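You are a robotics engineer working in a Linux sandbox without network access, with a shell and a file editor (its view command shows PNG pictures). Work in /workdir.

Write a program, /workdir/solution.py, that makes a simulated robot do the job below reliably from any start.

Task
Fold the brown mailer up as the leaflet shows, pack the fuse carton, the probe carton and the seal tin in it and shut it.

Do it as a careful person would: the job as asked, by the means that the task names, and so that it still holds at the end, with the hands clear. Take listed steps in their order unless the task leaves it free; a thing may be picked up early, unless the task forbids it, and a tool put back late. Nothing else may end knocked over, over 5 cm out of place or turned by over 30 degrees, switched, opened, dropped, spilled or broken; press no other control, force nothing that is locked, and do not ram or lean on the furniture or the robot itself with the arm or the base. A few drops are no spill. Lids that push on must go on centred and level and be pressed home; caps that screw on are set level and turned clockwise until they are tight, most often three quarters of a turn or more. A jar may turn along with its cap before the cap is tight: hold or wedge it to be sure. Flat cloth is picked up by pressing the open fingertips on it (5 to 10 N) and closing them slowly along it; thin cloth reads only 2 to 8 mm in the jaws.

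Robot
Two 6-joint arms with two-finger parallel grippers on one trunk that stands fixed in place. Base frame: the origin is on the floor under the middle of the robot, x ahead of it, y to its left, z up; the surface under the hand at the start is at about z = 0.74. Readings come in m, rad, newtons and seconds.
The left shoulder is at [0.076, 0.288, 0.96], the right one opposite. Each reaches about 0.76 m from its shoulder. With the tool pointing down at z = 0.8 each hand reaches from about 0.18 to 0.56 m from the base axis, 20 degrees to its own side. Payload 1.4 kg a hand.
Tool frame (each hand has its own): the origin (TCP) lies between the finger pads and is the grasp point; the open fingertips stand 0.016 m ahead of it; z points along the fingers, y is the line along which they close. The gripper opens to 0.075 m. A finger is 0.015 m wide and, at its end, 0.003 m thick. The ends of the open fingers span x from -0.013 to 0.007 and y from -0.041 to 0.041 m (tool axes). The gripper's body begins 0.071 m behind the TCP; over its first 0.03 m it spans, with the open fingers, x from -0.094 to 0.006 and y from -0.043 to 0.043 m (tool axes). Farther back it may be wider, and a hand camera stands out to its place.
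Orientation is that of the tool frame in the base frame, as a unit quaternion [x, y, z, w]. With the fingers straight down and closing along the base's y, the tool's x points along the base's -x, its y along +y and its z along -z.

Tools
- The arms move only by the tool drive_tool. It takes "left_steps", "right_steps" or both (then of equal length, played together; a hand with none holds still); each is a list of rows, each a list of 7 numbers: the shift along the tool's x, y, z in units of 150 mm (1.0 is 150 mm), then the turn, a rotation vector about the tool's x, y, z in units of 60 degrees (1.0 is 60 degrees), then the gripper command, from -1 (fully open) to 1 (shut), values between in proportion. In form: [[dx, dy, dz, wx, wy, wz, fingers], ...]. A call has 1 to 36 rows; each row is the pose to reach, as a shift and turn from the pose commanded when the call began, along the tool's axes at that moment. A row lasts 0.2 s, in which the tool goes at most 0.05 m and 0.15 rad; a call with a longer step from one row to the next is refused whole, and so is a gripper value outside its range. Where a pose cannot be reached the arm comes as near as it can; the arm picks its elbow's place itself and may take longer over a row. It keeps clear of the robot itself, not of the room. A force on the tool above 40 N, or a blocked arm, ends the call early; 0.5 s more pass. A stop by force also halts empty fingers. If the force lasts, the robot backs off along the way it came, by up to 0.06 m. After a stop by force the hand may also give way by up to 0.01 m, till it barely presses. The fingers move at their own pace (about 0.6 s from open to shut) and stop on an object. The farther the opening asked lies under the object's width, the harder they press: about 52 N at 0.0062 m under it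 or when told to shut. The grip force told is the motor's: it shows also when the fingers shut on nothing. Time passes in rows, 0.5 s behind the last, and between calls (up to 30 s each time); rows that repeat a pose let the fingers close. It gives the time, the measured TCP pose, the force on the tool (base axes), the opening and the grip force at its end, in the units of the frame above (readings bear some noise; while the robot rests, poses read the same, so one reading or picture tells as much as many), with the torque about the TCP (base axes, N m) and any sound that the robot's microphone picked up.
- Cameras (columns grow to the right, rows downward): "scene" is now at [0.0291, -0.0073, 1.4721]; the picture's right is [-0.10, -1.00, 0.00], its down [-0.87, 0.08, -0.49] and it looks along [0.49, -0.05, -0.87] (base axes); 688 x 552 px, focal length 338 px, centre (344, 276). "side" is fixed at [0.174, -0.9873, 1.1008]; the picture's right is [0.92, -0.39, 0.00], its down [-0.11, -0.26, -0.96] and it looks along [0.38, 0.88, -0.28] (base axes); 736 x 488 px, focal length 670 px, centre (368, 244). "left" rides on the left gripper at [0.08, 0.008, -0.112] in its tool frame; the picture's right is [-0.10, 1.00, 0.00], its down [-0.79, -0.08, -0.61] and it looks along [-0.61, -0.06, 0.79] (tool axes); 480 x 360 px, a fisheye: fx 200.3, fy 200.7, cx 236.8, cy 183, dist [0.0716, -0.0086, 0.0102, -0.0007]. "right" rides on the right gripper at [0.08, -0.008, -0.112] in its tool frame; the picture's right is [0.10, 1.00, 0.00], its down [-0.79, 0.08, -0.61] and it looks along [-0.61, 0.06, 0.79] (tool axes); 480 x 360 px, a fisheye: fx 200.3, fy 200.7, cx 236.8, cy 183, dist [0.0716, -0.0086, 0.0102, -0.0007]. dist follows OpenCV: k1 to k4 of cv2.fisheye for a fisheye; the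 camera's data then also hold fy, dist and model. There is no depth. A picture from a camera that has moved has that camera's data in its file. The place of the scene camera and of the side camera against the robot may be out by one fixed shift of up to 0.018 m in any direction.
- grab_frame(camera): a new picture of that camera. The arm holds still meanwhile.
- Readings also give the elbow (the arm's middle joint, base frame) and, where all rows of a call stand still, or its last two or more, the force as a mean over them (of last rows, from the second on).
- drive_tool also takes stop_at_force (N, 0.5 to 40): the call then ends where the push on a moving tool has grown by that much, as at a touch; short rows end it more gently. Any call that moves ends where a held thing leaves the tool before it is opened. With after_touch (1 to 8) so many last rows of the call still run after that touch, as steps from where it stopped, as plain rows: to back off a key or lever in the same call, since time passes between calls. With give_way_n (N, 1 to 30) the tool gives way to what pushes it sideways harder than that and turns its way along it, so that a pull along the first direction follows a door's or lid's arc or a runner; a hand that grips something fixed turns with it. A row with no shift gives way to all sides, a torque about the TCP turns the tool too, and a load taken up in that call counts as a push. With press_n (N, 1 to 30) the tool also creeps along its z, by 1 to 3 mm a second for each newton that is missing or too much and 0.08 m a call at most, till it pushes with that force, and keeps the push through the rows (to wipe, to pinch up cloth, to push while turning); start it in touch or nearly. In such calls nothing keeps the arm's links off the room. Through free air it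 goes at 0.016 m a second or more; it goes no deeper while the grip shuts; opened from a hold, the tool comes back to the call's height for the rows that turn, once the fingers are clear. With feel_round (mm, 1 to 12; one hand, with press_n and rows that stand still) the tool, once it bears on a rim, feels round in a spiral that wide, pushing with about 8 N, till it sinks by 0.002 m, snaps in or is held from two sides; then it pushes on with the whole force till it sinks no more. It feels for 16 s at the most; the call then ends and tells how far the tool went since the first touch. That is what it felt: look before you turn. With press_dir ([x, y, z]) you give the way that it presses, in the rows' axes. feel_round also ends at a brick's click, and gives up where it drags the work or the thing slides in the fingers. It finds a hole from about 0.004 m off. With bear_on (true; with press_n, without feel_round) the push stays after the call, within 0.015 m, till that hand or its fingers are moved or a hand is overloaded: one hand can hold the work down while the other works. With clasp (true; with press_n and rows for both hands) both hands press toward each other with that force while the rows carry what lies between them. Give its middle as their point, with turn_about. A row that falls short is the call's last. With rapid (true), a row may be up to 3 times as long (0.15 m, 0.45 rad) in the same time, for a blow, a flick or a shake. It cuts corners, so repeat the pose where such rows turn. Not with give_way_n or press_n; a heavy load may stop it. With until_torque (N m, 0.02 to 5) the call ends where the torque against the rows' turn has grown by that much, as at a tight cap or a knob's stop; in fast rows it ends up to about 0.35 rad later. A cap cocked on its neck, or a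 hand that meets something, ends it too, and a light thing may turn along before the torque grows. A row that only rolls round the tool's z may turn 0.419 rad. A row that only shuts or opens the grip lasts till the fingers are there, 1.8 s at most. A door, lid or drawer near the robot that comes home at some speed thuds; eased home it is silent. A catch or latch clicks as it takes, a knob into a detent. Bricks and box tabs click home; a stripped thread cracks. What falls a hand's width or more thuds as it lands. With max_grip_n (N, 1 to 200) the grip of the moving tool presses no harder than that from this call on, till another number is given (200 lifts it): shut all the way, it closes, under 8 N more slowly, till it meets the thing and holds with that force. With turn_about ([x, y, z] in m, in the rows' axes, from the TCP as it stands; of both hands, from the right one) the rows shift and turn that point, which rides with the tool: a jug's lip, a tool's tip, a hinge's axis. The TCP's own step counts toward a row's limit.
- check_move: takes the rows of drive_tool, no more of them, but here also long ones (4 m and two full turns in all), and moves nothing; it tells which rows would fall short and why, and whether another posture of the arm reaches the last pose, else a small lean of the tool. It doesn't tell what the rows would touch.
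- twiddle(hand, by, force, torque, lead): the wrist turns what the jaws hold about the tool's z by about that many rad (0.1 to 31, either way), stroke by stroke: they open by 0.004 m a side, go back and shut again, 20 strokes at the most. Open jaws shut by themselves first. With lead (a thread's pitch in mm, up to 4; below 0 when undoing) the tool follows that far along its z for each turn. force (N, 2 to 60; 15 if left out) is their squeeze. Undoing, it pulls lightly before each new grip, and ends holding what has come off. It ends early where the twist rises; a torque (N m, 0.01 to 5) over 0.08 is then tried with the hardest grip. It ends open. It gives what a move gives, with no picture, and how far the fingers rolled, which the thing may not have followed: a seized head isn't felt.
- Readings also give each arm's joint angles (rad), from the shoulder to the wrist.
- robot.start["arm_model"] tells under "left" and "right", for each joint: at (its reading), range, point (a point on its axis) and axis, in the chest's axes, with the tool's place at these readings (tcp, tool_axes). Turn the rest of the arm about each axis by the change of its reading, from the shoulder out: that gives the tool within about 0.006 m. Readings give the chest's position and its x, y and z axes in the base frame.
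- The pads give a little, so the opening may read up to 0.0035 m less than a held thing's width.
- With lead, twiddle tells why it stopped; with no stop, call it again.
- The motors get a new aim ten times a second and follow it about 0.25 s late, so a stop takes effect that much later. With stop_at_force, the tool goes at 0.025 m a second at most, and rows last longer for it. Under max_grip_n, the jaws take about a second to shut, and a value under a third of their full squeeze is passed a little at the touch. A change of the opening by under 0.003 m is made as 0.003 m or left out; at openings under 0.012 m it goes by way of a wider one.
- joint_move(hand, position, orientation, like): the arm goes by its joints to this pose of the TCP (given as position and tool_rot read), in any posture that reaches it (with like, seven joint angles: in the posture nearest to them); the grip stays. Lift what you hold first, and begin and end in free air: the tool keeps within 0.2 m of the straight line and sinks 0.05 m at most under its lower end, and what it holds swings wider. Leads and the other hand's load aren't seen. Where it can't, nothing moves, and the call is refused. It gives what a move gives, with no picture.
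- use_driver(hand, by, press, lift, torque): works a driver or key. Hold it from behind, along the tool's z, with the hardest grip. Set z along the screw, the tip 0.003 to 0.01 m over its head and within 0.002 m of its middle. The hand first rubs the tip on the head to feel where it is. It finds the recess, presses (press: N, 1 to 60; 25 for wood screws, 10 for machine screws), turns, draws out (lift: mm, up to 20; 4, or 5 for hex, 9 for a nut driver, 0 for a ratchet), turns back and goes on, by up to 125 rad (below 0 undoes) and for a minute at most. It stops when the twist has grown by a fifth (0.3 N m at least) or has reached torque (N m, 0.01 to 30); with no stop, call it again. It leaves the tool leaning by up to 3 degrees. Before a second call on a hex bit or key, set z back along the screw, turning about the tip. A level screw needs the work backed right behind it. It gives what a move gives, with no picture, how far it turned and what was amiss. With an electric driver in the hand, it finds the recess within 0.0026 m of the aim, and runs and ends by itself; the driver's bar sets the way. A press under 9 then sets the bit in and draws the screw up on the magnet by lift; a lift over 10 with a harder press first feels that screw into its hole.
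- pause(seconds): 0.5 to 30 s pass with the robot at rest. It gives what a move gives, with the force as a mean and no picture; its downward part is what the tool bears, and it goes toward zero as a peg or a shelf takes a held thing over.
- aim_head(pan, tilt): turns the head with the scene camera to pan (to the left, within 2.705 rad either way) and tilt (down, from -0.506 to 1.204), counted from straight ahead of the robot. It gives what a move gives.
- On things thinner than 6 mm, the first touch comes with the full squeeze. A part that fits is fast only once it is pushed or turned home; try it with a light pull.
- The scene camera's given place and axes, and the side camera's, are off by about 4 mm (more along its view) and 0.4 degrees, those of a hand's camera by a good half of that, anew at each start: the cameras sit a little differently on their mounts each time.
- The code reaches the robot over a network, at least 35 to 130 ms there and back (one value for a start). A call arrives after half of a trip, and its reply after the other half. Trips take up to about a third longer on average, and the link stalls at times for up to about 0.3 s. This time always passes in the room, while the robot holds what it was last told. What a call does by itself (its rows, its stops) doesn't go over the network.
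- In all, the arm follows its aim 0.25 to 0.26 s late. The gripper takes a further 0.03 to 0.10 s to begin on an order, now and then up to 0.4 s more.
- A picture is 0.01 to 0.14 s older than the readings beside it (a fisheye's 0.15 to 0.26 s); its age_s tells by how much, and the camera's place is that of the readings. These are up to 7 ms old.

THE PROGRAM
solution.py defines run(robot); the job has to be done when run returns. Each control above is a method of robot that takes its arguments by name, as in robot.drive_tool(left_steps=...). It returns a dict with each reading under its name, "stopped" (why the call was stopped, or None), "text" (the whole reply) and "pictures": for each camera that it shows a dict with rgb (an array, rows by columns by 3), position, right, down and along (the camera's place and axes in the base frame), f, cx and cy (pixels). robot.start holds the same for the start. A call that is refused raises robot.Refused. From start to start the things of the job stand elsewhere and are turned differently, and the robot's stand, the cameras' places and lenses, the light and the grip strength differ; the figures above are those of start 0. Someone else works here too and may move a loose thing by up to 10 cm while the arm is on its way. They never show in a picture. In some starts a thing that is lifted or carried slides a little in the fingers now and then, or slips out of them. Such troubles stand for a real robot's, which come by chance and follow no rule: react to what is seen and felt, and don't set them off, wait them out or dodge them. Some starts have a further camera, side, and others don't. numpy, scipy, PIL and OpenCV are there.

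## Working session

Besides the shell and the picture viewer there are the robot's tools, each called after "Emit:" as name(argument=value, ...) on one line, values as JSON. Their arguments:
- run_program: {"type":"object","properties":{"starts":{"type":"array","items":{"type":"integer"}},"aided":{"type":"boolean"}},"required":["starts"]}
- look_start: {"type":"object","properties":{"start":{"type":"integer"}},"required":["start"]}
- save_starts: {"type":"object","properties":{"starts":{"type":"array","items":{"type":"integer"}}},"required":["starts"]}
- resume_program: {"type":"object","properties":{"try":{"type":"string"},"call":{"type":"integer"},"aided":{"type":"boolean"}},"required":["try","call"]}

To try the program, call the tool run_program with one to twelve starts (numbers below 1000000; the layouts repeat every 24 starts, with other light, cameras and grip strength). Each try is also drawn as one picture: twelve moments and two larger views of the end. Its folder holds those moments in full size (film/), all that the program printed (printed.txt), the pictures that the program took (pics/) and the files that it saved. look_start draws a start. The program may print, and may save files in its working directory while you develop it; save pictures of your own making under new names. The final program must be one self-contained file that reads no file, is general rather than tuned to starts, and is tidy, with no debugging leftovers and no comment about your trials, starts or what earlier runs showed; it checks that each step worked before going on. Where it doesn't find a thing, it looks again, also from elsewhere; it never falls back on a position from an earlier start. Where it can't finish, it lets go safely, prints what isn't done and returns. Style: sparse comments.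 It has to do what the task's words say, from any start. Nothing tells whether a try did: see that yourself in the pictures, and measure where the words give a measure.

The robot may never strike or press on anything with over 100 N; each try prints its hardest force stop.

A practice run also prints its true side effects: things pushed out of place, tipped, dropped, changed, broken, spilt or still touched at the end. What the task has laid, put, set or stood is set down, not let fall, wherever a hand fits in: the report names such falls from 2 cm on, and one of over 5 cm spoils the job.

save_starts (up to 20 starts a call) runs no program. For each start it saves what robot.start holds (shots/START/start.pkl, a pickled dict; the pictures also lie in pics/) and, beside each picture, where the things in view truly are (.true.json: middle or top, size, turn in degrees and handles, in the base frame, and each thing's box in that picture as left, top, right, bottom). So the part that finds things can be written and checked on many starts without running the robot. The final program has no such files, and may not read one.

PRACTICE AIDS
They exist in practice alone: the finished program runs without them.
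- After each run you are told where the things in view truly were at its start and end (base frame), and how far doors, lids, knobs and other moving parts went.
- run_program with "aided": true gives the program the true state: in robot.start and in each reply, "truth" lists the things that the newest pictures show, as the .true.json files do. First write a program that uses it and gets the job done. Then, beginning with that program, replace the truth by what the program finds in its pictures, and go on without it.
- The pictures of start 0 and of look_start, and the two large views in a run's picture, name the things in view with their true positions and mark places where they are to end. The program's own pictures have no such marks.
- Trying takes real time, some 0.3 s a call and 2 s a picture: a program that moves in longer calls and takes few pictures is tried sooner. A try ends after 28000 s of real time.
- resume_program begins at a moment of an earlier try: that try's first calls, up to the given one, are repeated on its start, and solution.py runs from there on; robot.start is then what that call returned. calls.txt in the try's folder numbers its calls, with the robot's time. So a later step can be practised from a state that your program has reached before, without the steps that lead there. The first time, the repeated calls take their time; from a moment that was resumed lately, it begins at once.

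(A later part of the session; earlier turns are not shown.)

```bash
cd /workdir; wc -l dev/src/*.py dev/*.py; ls; ls runs | tail -5
```

```text
   177 dev/src/a_geom.py
   110 dev/src/b_card.py
   126 dev/src/c_body.py
   194 dev/src/d_vision.py
   307 dev/src/e_motion.py
    61 dev/src/f_eyes.py
   219 dev/src/g_bench.py
   294 dev/src/h_fold.py
   111 dev/src/j_close.py
     4 dev/src/z_job.py
    42 dev/env.py
    33 dev/geo.py
   100 dev/harness.py
    16 dev/kin.py
   110 dev/lib0.py
    48 dev/mock.py
    15 dev/mont.py
    11 dev/o_close.py
     7 dev/o_front.py
    10 dev/o_press.py
     8 dev/o_roll.py
    12 dev/o_roll2.py
    10 dev/o_side.py
    71 dev/opt.py
    29 dev/stiff.py
     8 dev/t.py
    23 dev/t_cal.py
    28 dev/t_cal2.py
    26 dev/t_cal3.py
    28 dev/t_fit.py
    14 dev/t_lag.py
    16 dev/t_learn.py
    13 dev/t_outline.py
    16 dev/table.py
  2297 total
dev
pics
runs
shots
solution.py
start0
043_start23
044_start23
045_start23
046_start23
047_start23
```

```bash
cd /workdir/dev; cat src/a_geom.py src/b_card.py src/c_body.py src/d_vision.py
```

```text
import re
from functools import partial
from itertools import product

import cv2
import numpy as np
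from scipy.linalg import block_diag
from scipy.spatial import ConvexHull
from scipy.spatial.transform import Rotation

# Lengths are in mm, angles in degrees (joint angles in rad), forces in N.
BENCH = 740.0
HANDS = ("left", "right")
EX, EY, EZ = np.eye(3)


def sind(a):
    return np.sin(np.radians(a))


def cosd(a):
    return np.cos(np.radians(a))


def wrap(a, period=360.0):
    return (a + period / 2) % period - period / 2


def vec(*v):
    return np.array(v, float)


def unit(v):
    v = np.asarray(v, float)
    return v / np.linalg.norm(v)


def cross(a, b):
    return np.array([a[1] * b[2] - a[2] * b[1], a[2] * b[0] - a[0] * b[2], a[0] * b[1] - a[1] * b[0]])


def expm(v):
    return cv2.Rodrigues(np.asarray(v, float))[0]


def logm(R):
    v = vec(R[2, 1] - R[1, 2], R[0, 2] - R[2, 0], R[1, 0] - R[0, 1]) / 2
    s, c = np.linalg.norm(v), (np.trace(R) - 1) / 2
    if s < 1e-4:
        return v if c > 0 else Rotation.from_matrix(R).as_rotvec()
    return v * np.arctan2(s, c) / s


def rot(axis, angle):
    return expm(unit(axis) * np.radians(angle))


def pose(p=(0, 0, 0), R=None):
    T = np.eye(4)
    T[:3, 3] = p
    if R is not None:
        T[:3, :3] = R
    return T


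def inv(T):
    return pose(-T[:3, :3].T @ T[:3, 3], T[:3, :3].T)


def apply(T, P):
    return np.asarray(P, float) @ T[:3, :3].T + T[:3, 3]


def turn_about(point, axis, angle):
    R = rot(axis, angle)
    return pose(point - R @ point, R)


def flat_pose(x, y, yaw, z=BENCH):
    return pose((x, y, z), rot(EZ, yaw))


def yaw_of(T):
    return np.degrees(np.arctan2(T[1, 0], T[0, 0]))


def axes(z, x):
    """Tool axes with the fingers along z and the camera as near to the x side as can be."""
    z = unit(z)
    x = unit(np.asarray(x, float) - z * (z @ np.asarray(x, float)))
    return np.column_stack([x, cross(z, x), z])


def blend(A, B, t):
    R = A[:3, :3] @ expm(t * logm(A[:3, :3].T @ B[:3, :3]))
    return pose(A[:3, 3] + t * (B[:3, 3] - A[:3, 3]), R)


def gap(A, B):
    return np.linalg.norm(A[:3, 3] - B[:3, 3]), np.degrees(np.linalg.norm(logm(A[:3, :3].T @ B[:3, :3])))


def resample(points, step):
    points = np.asarray(points, float)
    out = []
    for a, b in zip(points, np.roll(points, -1, axis=0)):
        n = max(1, int(round(np.linalg.norm(b - a) / step)))
        out += [a + (b - a) * i / n for i in range(n)]
    return np.array(out)


class Chain:
    """Kinematics of one arm."""

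    USED = [0, 1, 3, 4, 5, 6]
    WRIST = vec(-44, 0, -166)

    def __init__(self, model, chest):
        chest = np.array(chest)
        self.at = np.array(model["at"])[self.USED]
        self.points = (np.array(model["point"])[self.USED] + chest) * 1000
        self.axes = np.array([unit(model["axis"][i]) for i in self.USED])
        self.low, self.high = np.array(model["range"])[self.USED].T
        R = Rotation.from_matrix(np.array(model["tool_axes"]).T).as_matrix()
        self.tool = pose((np.array(model["tcp"]) + chest) * 1000, R)
        self.side = -np.sign(self.axes[0, 2])

    def links(self, q):
        R, t = np.eye(3), np.zeros(3)
        points, dirs = np.empty((6, 3)), np.empty((6, 3))
        for i in range(6):
            a, p = R @ self.axes[i], R @ self.points[i] + t
            points[i], dirs[i] = p, a
            Q = expm(a * (q[i] - self.at[i]))
            R, t = Q @ R, Q @ (t - p) + p
        return pose(t, R) @ self.tool, points, dirs

    def fk(self, q):
        return self.links(q)[0]

    def jacobian(self, q, point=(0, 0, 0)):
        """The tool's pose and the Jacobian of a point given in the tool's frame."""
        T, points, dirs = self.links(q)
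        return T, np.vstack([cross(dirs.T, (apply(T, point) - points).T), dirs.T])

    def rough_ik(self, T):
        """Closed-form joint angles for the nominal arm, or None beyond its reach."""
        wrist = apply(T, self.WRIST) - self.points[0]
        pan = np.arctan2(wrist[1], wrist[0])
        out, normal = vec(np.cos(pan), np.sin(pan), 0), vec(-np.sin(pan), np.cos(pan), 0)
        z = T[:3, 2]
        pitch = np.arctan2(z @ out, z[2]) % (2 * np.pi)
        r = wrist @ out - 20 - 74 * np.sin(pitch)
        h = wrist[2] - 41 - 74 * np.cos(pitch)
        upper, fore = 264.0, 252.2
        c = (r * r + h * h - upper ** 2 - fore ** 2) / (2 * upper * fore)
        if abs(c) > 0.985:
            return None
        bend = np.arccos(c)
        lean = np.arctan2(r, h) - np.arctan2(fore * np.sin(bend), upper + fore * c)
        yaw_axis = out * -np.cos(pitch) + EZ * np.sin(pitch)
        roll = np.arctan2(T[:3, 1] @ yaw_axis, -T[:3, 0] @ yaw_axis)
        return vec(-self.side * pan, lean, bend + 0.2402, pitch - lean - bend - 0.2402,
                   np.pi / 2 + self.side * np.arcsin(np.clip(z @ normal, -1, 1)), -self.side * roll)

    def slack(self, q):
        return np.degrees(min((q - self.low).min(), (self.high - q).min()))

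    def ik(self, T):
        q = self.rough_ik(T)
        if q is None:
            return None
        now, J = self.jacobian(q)
        e = np.r_[T[:3, 3] - now[:3, 3], logm(T[:3, :3] @ now[:3, :3].T)]
        scale = vec(1, 1, 1, 200, 200, 200)
        J = J * scale[:, None]
        return q + J.T @ np.linalg.solve(J @ J.T + 30 * np.eye(6), e * scale)


# The mailer's frame: origin under the middle of its floor, x toward its right wall, y toward its lid.
HALF = 1.5
FLOOR_X, FLOOR_Y, WALL = 98.4, 61.5, 68.0
EAR_X, LID_X, LID_Y, TUCK_Y = 95.0, 87.0, 129.4, 249.1
TOP_X, INNER_X, EDGE_X, TUCK_END = 166.4, 173.2, 240.2, 313.0
SIDE = {1: "+", -1: "-"}


def both_sides(half):
    return half + [(-x, y) for x, y in half[::-1]]


def make_panels():
    """name: (parent, point on the crease, outward direction, outline)"""
    notch = [(10, -129.3), (8.7, -124.3), (5, -120.6), (1, -119.4)]
    tuck = [(83, TUCK_Y), (83, 295), (81, 303), (76, 309.5), (67, TUCK_END)]
    panels = {
        "floor": (None, (0, 0), (0, 0), both_sides([(FLOOR_X, -FLOOR_Y), (FLOOR_X, FLOOR_Y)])),
        "front": ("floor", (0, -FLOOR_Y), (0, -1), both_sides([(EAR_X, -FLOOR_Y), (EAR_X, -129.3)] + notch)),
        "back": ("floor", (0, FLOOR_Y), (0, 1), both_sides([(EAR_X, FLOOR_Y), (EAR_X, LID_Y)])),
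        "lid": ("back", (0, LID_Y), (0, 1), both_sides([(LID_X, LID_Y), (LID_X, TUCK_Y)])),
        "tuck": ("lid", (0, TUCK_Y), (0, 1), both_sides(tuck)),
    }
    ear = [(EAR_X, 64.5), (149, 64.5), (153, 68), (153, 113), (131, 125.5), (EAR_X, 128)]
    wing = [(LID_X, 132), (100, 136), (115, 145), (135, 166), (147, 187), (147, 225), (LID_X, 244)]
    outer = [(FLOOR_X, -62.5), (TOP_X, -62.5), (TOP_X, 62.5), (FLOOR_X, 62.5)]
    top = [(TOP_X, -58.5), (INNER_X, -58.5), (INNER_X, 58.5), (TOP_X, 58.5)]
    inner = [(INNER_X, 58.5), (EDGE_X, 56), (EDGE_X, 44), (242.7, 43), (242.7, 21), (EDGE_X, 20)]
    inner = inner + [(x, -y) for x, y in inner[::-1]]
    for s, tag in ((1, "+"), (-1, "-")):
        for name, parent, x, outline in (
            ("front_ear", "front", EAR_X, [(x, -y) for x, y in ear]),
            ("back_ear", "back", EAR_X, ear),
            ("wing", "lid", LID_X, wing),
            ("outer", "floor", FLOOR_X, outer),
            ("top", "outer" + tag, TOP_X, top),
            ("inner", "top" + tag, INNER_X, inner),
        ):
            panels[name + tag] = (parent, (s * x, 0), (s, 0), [(s * u, v) for u, v in outline])
    return panels


PANELS = make_panels()
CREASES = [name for name in PANELS if name != "floor"]


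def crease_line(name):
    _, point, out, _ = PANELS[name]
    return vec(*point, HALF), cross(vec(*out, 0), EZ)


def crease_length(name):
    return np.ptp(np.array(PANELS[name][3]) @ crease_line(name)[1][:2])


def lineage(name):
    return [] if name == "floor" else lineage(PANELS[name][0]) + [name]


def offspring(name):
    return [other for other in CREASES if name in lineage(other)]


class Mailer:
    """Where the mailer is and how far each crease is folded."""

    def __init__(self, T, angles=None):
        self.T = T.copy()
        self.angles = dict.fromkeys(CREASES, 0.0) | (angles or {})

    def but(self, angles=None, T=None):
        return Mailer(self.T if T is None else T, self.angles | (angles or {}))

    def frames(self):
        frames = {"floor": self.T}
        for name in CREASES:
            frames[name] = frames[PANELS[name][0]] @ turn_about(*crease_line(name), self.angles[name])
        return frames

    def at(self, x, y, z=0.0):
        return apply(self.T, (x, y, z))

    def on(self, panel, x, y, z=0.0):
        """Where a point of the flat blank is now."""
        return apply(self.frames()[panel], (x, y, z))

    def dir(self, x, y, z=0.0):
        return self.T[:3, :3] @ vec(x, y, z)


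def make_rims(step):
    """Points along each panel's rim with their tangents and outward normals, in the flat blank."""
    rims = {}
    for name, (_, _, _, outline) in PANELS.items():
        outline = np.array(outline, float)
        if cv2.contourArea(outline.astype(np.float32), True) < 0:
            outline = outline[::-1]
        rows = []
        for a, b in zip(outline, np.roll(outline, -1, axis=0)):
            length = np.linalg.norm(b - a)
            n, t = int(round(length / step)), (b - a) / length
            rows += [[*(a + (b - a) * (i + 0.5) / n), HALF, *t, 0, t[1], -t[0], 0] for i in range(n)]
        ring = resample(outline, 12)
        rims[name] = (np.array(rows), np.column_stack([ring, np.full(len(ring), HALF)]))
    return rims


RIMS = make_rims(5.0)


def block(xs, ys, zs):
    return np.array([(x, y, z) for x in xs for y in ys for z in zs], float)


def rod(a, b, radius):
    along = unit(b - a)
    u = unit(cross(along, EX if abs(along[0]) < 0.8 else EY))
    ring = [radius * (cosd(t) * u + sind(t) * cross(along, u)) for t in range(0, 360, 45)]
    return np.array([end + r for end in (a, b) for r in ring])


def faces(piece):
    return np.unique(np.round(ConvexHull(piece).equations, 4), axis=0)


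def edge_points(piece, count):
    i, j = np.triu_indices(len(piece), 1)
    return np.vstack([piece] + [piece[i] + t * (piece[j] - piece[i]) for t in np.linspace(0, 1, count + 2)[1:-1]])


# Convex pieces of a gripper in its tool frame; the finger is the +y one, shut.
FINGER = np.vstack([block((-11, 6), (0, 3), [16]), block((-94, 6), (2, 23), [-58]), block((-94, 6), (2, 23), [-72])])
PALM = [block((-94, 6), (-43, 43), (-72, -100)), block((66, 105), (-22, 22), (-105, -142))]
FINGER_FACES, PALM_FACES = faces(FINGER), [faces(piece) for piece in PALM]
PLATE = block((-300, 140), (-420, 420), (800, 890))


def hand_pieces(width):
    finger = FINGER + (0, width / 2, 0)
    return [finger, finger * (1, -1, 1)] + PALM


def limbs(T, points, dirs):
    """The rest of an arm as capsules: two ends and a radius each."""
    _, shoulder, elbow, wrist, side_motor, roll = points
    up = cross(dirs[2], unit(wrist - elbow))
    up *= np.sign(up @ (elbow - shoulder))
    inward = dirs[4] * np.sign(dirs[4] @ (roll - side_motor))
    return [
        (*apply(T, [(-15, 0, -140), (80, 0, -125)]), 11),
        (*apply(T, [(-44, 0, -115), (-44, 0, -175)]), 36),
        (side_motor + 25 * inward, side_motor - 25 * inward, 40),
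        (wrist - 20 * dirs[3], wrist + 20 * dirs[3], 42),
        (wrist, side_motor, 36),
        (elbow + 55 * up, wrist, 38),
        (elbow + 55 * up, elbow, 54),
        (shoulder, elbow, 42),
    ]


def from_segment(P, a, b):
    t = np.clip((P - a) @ (b - a) / ((b - a) @ (b - a)), 0, 1)
    return np.sqrt(np.sum((P - a - t[:, None] * (b - a)) ** 2, axis=1))


def balls(points, radius):
    return np.column_stack([points, np.full(len(points), radius)])


class Shape:
    """The room that an arm takes up in one posture."""

    def __init__(self, chain, q, width):
        self.T, points, dirs = chain.links(q)
        self.width, self.limbs = width, limbs(self.T, points, dirs)

    def pieces(self):
        hand = [apply(self.T, piece) for piece in hand_pieces(self.width)]
        return hand + [rod(a - 0.6 * r * unit(b - a), b + 0.6 * r * unit(b - a), r) for a, b, r in self.limbs]

    def balls(self, hand_count=3):
        hand = np.vstack([edge_points(piece, hand_count) for piece in hand_pieces(self.width)])
        hand = hand[np.unique(np.round(hand / 10), axis=0, return_index=True)[1]]
        rest = [balls(np.linspace(a, b, 2 + int(np.linalg.norm(b - a) / 20)), r) for a, b, r in self.limbs]
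        return np.vstack([balls(apply(self.T, hand), 0)] + rest)

    def from_balls(self, things):
        if not len(things):
            return np.inf
        P, radius = things[:, :3], things[:, 3]
        least = min((from_segment(P, a, b) - radius).min() - r for a, b, r in self.limbs)
        local = (P - self.T[:3, 3]) @ self.T[:3, :3]
        near = np.sum((local - (0, 0, -65)) ** 2, axis=1) < (190 + radius) ** 2
        if near.any():
            local, radius = local[near], radius[near]
            tests = [(local, planes) for planes in PALM_FACES]
            tests += [(local * (1, s, 1) - (0, self.width / 2, 0), FINGER_FACES) for s in (1, -1)]
            least = min([least] + [((Q @ planes[:, :3].T + planes[:, 3]).max(1) - radius).min() for Q, planes in tests])
        return least

    def from_furniture(self, tips=True):
        """Distance from the bench top and from the plate that the arms stand on."""
        hand = np.vstack(hand_pieces(self.width))
        hand = apply(self.T, hand if tips else hand[hand[:, 2] < 0])
        ends = np.array([(*p, r) for a, b, r in self.limbs[:-2] for p in (a, b)])
        things = np.vstack([balls(hand, 0), ends])
        outside = np.maximum(things[:, :3] - PLATE.max(0), PLATE.min(0) - things[:, :3])
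        plate = np.linalg.norm(np.maximum(outside, 0), axis=1) - 15
        return (np.minimum(plate, things[:, 2] - BENCH) - things[:, 3]).min()


def make_skins(step):
    skins = {}
    for name, (_, _, _, outline) in PANELS.items():
        outline = np.array(outline, np.float32)
        (x0, y0), (x1, y1) = outline.min(0), outline.max(0)
        grid = [(x, y) for x in np.arange(x0, x1, step) for y in np.arange(y0, y1, step)]
        inside = [p for p in grid if cv2.pointPolygonTest(outline, tuple(map(float, p)), True) > step / 2]
        flat = np.vstack([resample(outline, step / 2)] + inside)
        skins[name] = np.column_stack([flat, np.full(len(flat), HALF)])
    return skins


SKINS = make_skins(12.0)
PRESS_SPOTS = [(name, vec(x, y, 2 * HALF)) for name, (_, _, _, outline) in PANELS.items()
               for x in range(-210, 211, 35) for y in range(-105, 300, 35)
               if cv2.pointPolygonTest(np.array(outline, np.float32), (x, y), True) > 18]


def card_balls(box, touched=(), lying=True):
    """The mailer as balls; panels that the hand may touch count as farther off than they are."""
    parts = [balls(apply(F, SKINS[name]), -14.0 if name in touched else HALF) for name, F in box.frames().items()]
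    things = np.vstack(parts)
    return things if lying else things[things[:, 2] > BENCH + 6]


class Picture:
    """A camera picture with its lens, its place and a map of how brown each pixel is."""

    def __init__(self, name, data, cast=None):
        self.name, self.rgb = name, np.asarray(data["rgb"])
        R = Rotation.from_matrix(np.column_stack([data["right"], data["down"], data["along"]])).as_matrix()
        self.T = pose(np.array(data["position"]) * 1000, R)
        self.f = vec(data["f"], data.get("fy", data["f"]))
        self.centre = vec(data["cx"], data["cy"]) - 0.5
        self.dist = np.array(data["dist"]) if data.get("model") == "fisheye" else None
        self.size = self.rgb.shape[:2]
        self.cast = self.colour_cast() if cast is None else cast
        self.colour = cv2.GaussianBlur(self.rgb.astype(np.float32), (0, 0), 0.7) / self.cast
        r, g, b = self.colour.transpose(2, 0, 1)
        self.warmth = np.log((r + 8) / (b + 8))
        self.brown = r - b
        self.card = (self.warmth > 0.2) & (self.warmth < 0.95) & (self.brown > 24) & (g > b) & (r > g)
        self.hidden = np.zeros(self.size, np.uint8)
        self.spread = np.diag(vec(0.8, 0.8, 0.8, 0.003, 0.003, 0.003) ** 2)

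    def colour_cast(self):
        px = cv2.blur(self.rgb.astype(np.float32), (5, 5))[::3, ::3].reshape(-1, 3)
        px = px[(px.min(1) > 25) & (px.max(1) < 245)]
        tint = np.log(px / px[:, 1:2])
        cold = tint[:, 0] - tint[:, 2] <= np.percentile(tint[:, 0] - tint[:, 2], 70)
        middle = np.median(tint[cold], axis=0)
        for _ in range(8):
            apart = np.linalg.norm(tint - middle, axis=1)
            middle = tint[apart < apart.min() + 0.09].mean(0)
        return np.exp(middle).astype(np.float32)

    def bend(self, theta):
        k, t2 = self.dist, theta ** 2
        return theta * (1 + t2 * (k[0] + t2 * (k[1] + t2 * (k[2] + t2 * k[3]))))

    def project(self, P):
        C = (np.asarray(P, float) - self.T[:3, 3]) @ self.T[:3, :3]
        if self.dist is None:
            return self.centre + self.f * C[..., :2] / np.maximum(C[..., 2:], 20)
        r = np.linalg.norm(C[..., :2], axis=-1, keepdims=True) + 1e-9
        theta = np.arctan2(r, C[..., 2:])
        return self.centre + self.f * C[..., :2] / r * (self.bend(np.minimum(theta, 1.45)) + np.maximum(theta - 1.45, 0))

    def on_plane(self, uv, z):
        xy = (np.asarray(uv, float) - self.centre) / self.f
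        if self.dist is not None:
            r = np.linalg.norm(xy, axis=-1, keepdims=True) + 1e-9
            theta = r.copy()
            for _ in range(12):
                theta -= 0.7 * (self.bend(theta) - r)
            xy = xy / r * np.tan(np.minimum(theta, 1.5))
        ray = np.concatenate([xy, np.ones_like(xy[..., :1])], -1) @ self.T[:3, :3].T
        return self.T[:3, 3] + ray * (z - self.T[2, 3]) / ray[..., 2:]

    def sample(self, image, uv, outside=0):
        uv = np.asarray(uv, np.float32)
        flat = uv if uv.ndim == 3 else uv[:, None]
        out = cv2.remap(image, flat, None, cv2.INTER_LINEAR, borderValue=outside)
        return out if uv.ndim == 3 else out[:, 0]

    def fill(self, mask, uv, value=1):
        cv2.fillPoly(mask, [np.round(np.clip(uv, -3000, 3000) * 8).astype(np.int32)], value, shift=3)

    def hide(self, pieces, margin):
        mask = np.zeros(self.size, np.uint8)
        for piece in pieces:
            P = edge_points(piece, 3)
            C = (P - self.T[:3, 3]) @ self.T[:3, :3]
            P = P[C[:, 2] > 0.1 * np.linalg.norm(C, axis=1)]
            if len(P) > 2:
                self.fill(mask, cv2.convexHull(self.project(P).astype(np.float32))[:, 0])
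        self.hidden |= cv2.dilate(mask, cv2.getStructuringElement(cv2.MORPH_ELLIPSE, (2 * margin + 1,) * 2))

    def in_view(self, uv):
        ok = self.sample(self.hidden.astype(np.float32), uv, outside=1) < 0.01
        if self.dist is not None:
            ok &= np.linalg.norm((uv - self.centre) / self.f, axis=-1) < 1.12
        return ok


def draw_mailer(pic, frames):
    mask = np.zeros(pic.size, np.uint8)
    for name, F in frames.items():
        pic.fill(mask, pic.project(apply(F, RIMS[name][1])))
    return mask


def mismatch(pics, box):
    """The number of pixels in which the pictures and the model disagree."""
    frames = box.frames()
    return sum(np.count_nonzero(((draw_mailer(pic, frames) > 0) != pic.card) & (pic.hidden == 0)) for pic in pics)


def outline_points(pic, frames):
    """Points of the mailer's silhouette in a picture: place, panel, pixel and outward direction."""
    P, ahead, beyond, panel = [], [], [], []
    for i, (name, F) in enumerate(frames.items()):
        rim = RIMS[name][0]
        p, t, n = apply(F, rim[:, :3]), rim[:, 3:6] @ F[:3, :3].T, rim[:, 6:] @ F[:3, :3].T
        sight = p - pic.T[:3, 3]
        normal = np.cross(sight, t)
        normal *= np.sign(np.sum(normal * n, axis=1, keepdims=True))
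        normal /= np.linalg.norm(normal, axis=1, keepdims=True) + 1e-9
        p = p + HALF * np.sign(normal @ F[:3, 2])[:, None] * F[:3, 2]
        P.append(p)
        ahead.append(p + t)
        beyond.append(p + normal)
        panel.append(np.full(len(p), i))
    P, panel = np.vstack(P), np.concatenate(panel)
    uv = pic.project(P)
    t = pic.project(np.vstack(ahead)) - uv
    length = np.linalg.norm(t, axis=1) + 1e-9
    n = t[:, ::-1] * (1, -1) / length[:, None]
    n *= np.sign(np.sum(n * (pic.project(np.vstack(beyond)) - uv), axis=1, keepdims=True))
    mask = draw_mailer(pic, frames).astype(np.float32)
    ok = (pic.sample(mask, uv + 2 * n) < 0.3) & (pic.sample(mask, uv + 4.5 * n) < 0.3)
    ok &= pic.in_view(uv) & pic.in_view(uv + 3 * n) & pic.in_view(uv - 3 * n)
    return P[ok], panel[ok], uv[ok], n[ok], np.minimum(length[ok] * 5 / 3, 1.0)


def find_edges(pic, uv, n, reach):
    """How far along n, in pixels, the card really ends; NaN where no edge shows."""
    s = np.arange(-reach - 3, reach + 3.1, 0.5)
    where = uv[:, None] + s[None, :, None] * n[:, None]
    profile = pic.sample(pic.brown, where)
    inside, outside = profile[:, :-12], profile[:, 12:]
    slope = profile[:, 4:-8] - profile[:, 8:-4]
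    good = (inside > 22) & (outside < 0.55 * inside) & (slope > 5) & pic.in_view(where)[:, 12:]
    score = np.where(good, np.minimum(slope / np.maximum(inside, 1), 1), 0) * np.exp(-0.5 * (s[6:-6] / reach) ** 2)
    k = np.clip(score.argmax(1), 2, score.shape[1] - 3)
    rows, near = np.arange(len(k))[:, None], k[:, None] + np.arange(-2, 3)
    w = np.maximum(slope[rows, near] - 0.5 * slope[rows, near].max(1, keepdims=True), 0) + 1e-9
    return np.where(score.max(1) > 0, (s[6:-6][near] * w).sum(1) / w.sum(1), np.nan)


def twisted(T, twist, centre):
    R = expm(twist[3:])
    return pose(centre + twist[:3] - R @ centre, R) @ T


def fit_mailer(pics, guess, shift=5.0, loose=None, lift=0.05, reach=(10, 7, 5, 3, 3, 2), spread=None):
    """Moves the model, its loose creases and the cameras until the silhouettes agree.

    shift is how far the mailer may have slid, loose tells by crease how far it may have turned.
    The result carries how sure each angle is and which share of each panel's rim was met."""
    loose = loose or {}
    names, order = list(loose), list(PANELS)
    m = 6 + len(names)
    sigma = np.r_[shift, shift, lift, lift / 80, lift / 80, shift / 120, np.radians([loose[k] for k in names])]
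    prior = np.zeros((m + 6 * len(pics),) * 2)
    prior[:m, :m] = np.diag(sigma ** -2.0)
    prior[m:, m:] = np.linalg.inv(block_diag(*[pic.spread for pic in pics]) if spread is None else spread)
    moved = np.array([[k in lineage(panel) for k in names] for panel in order], float).reshape(len(order), -1)
    starts = [pic.T.copy() for pic in pics]
    x, box = np.zeros(len(prior)), guess.but()
    for r in reach:
        frames = box.frames()
        H, g = prior.copy(), -prior @ x
        met, seen = np.zeros(len(order)), np.zeros(len(order))
        for i, pic in enumerate(pics):
            P, panel, uv, n, weight = outline_points(pic, frames)
            pic.match = 0.0
            if not len(P):
                continue
            d = find_edges(pic, uv, n, r)
            found = np.isfinite(d)
            d = np.where(found, d, 0)
            grad = np.column_stack([np.sum((pic.project(P + e) - uv) * n, axis=1) for e in np.eye(3)])
            J = np.zeros((len(P), len(x)))
            J[:, :3], J[:, 3:6] = grad, np.cross(P - box.T[:3, 3], grad)
            for j, k in enumerate(names):
                point, axis = crease_line(k)
                F = frames[k]
                J[:, 6 + j] = moved[panel, j] * (np.cross(P - apply(F, point), grad) @ (F[:3, :3] @ axis))
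            J[:, m + 6 * i:m + 6 * i + 6] = -np.hstack([grad, np.cross(P - pic.T[:3, 3], grad)])
            w = found * weight / (1 + (d / (0.35 * r)) ** 2) ** 2 / (0.4 + 0.25 * r) ** 2
            H += J.T @ (J * w[:, None])
            g += J.T @ (w * d)
            pic.match = np.sum(weight * (found & (np.abs(d) < 1.5))) / max(weight.sum(), 1)
            np.add.at(seen, panel, weight)
            np.add.at(met, panel, weight * (found & (np.abs(d) < 1.5)))
        x += np.linalg.solve(H, g)
        box = guess.but({k: guess.angles[k] + np.degrees(x[6 + j]) for j, k in enumerate(names)},
                        twisted(guess.T, x[:6], guess.T[:3, 3]))
        for i, pic in enumerate(pics):
            pic.T = twisted(starts[i], x[m + 6 * i:m + 6 * i + 6], starts[i][:3, 3])
    cov = np.linalg.inv(H)
    box.camera_shift, box.camera_cov = x[m:], cov[m:, m:]
    box.doubt = {k: np.degrees(np.sqrt(cov[6 + j, 6 + j])) for j, k in enumerate(names)}
    box.met, box.seen = dict(zip(order, met)), dict(zip(order, seen))
    box.match = met.sum() / max(seen.sum(), 1)
    return box
```

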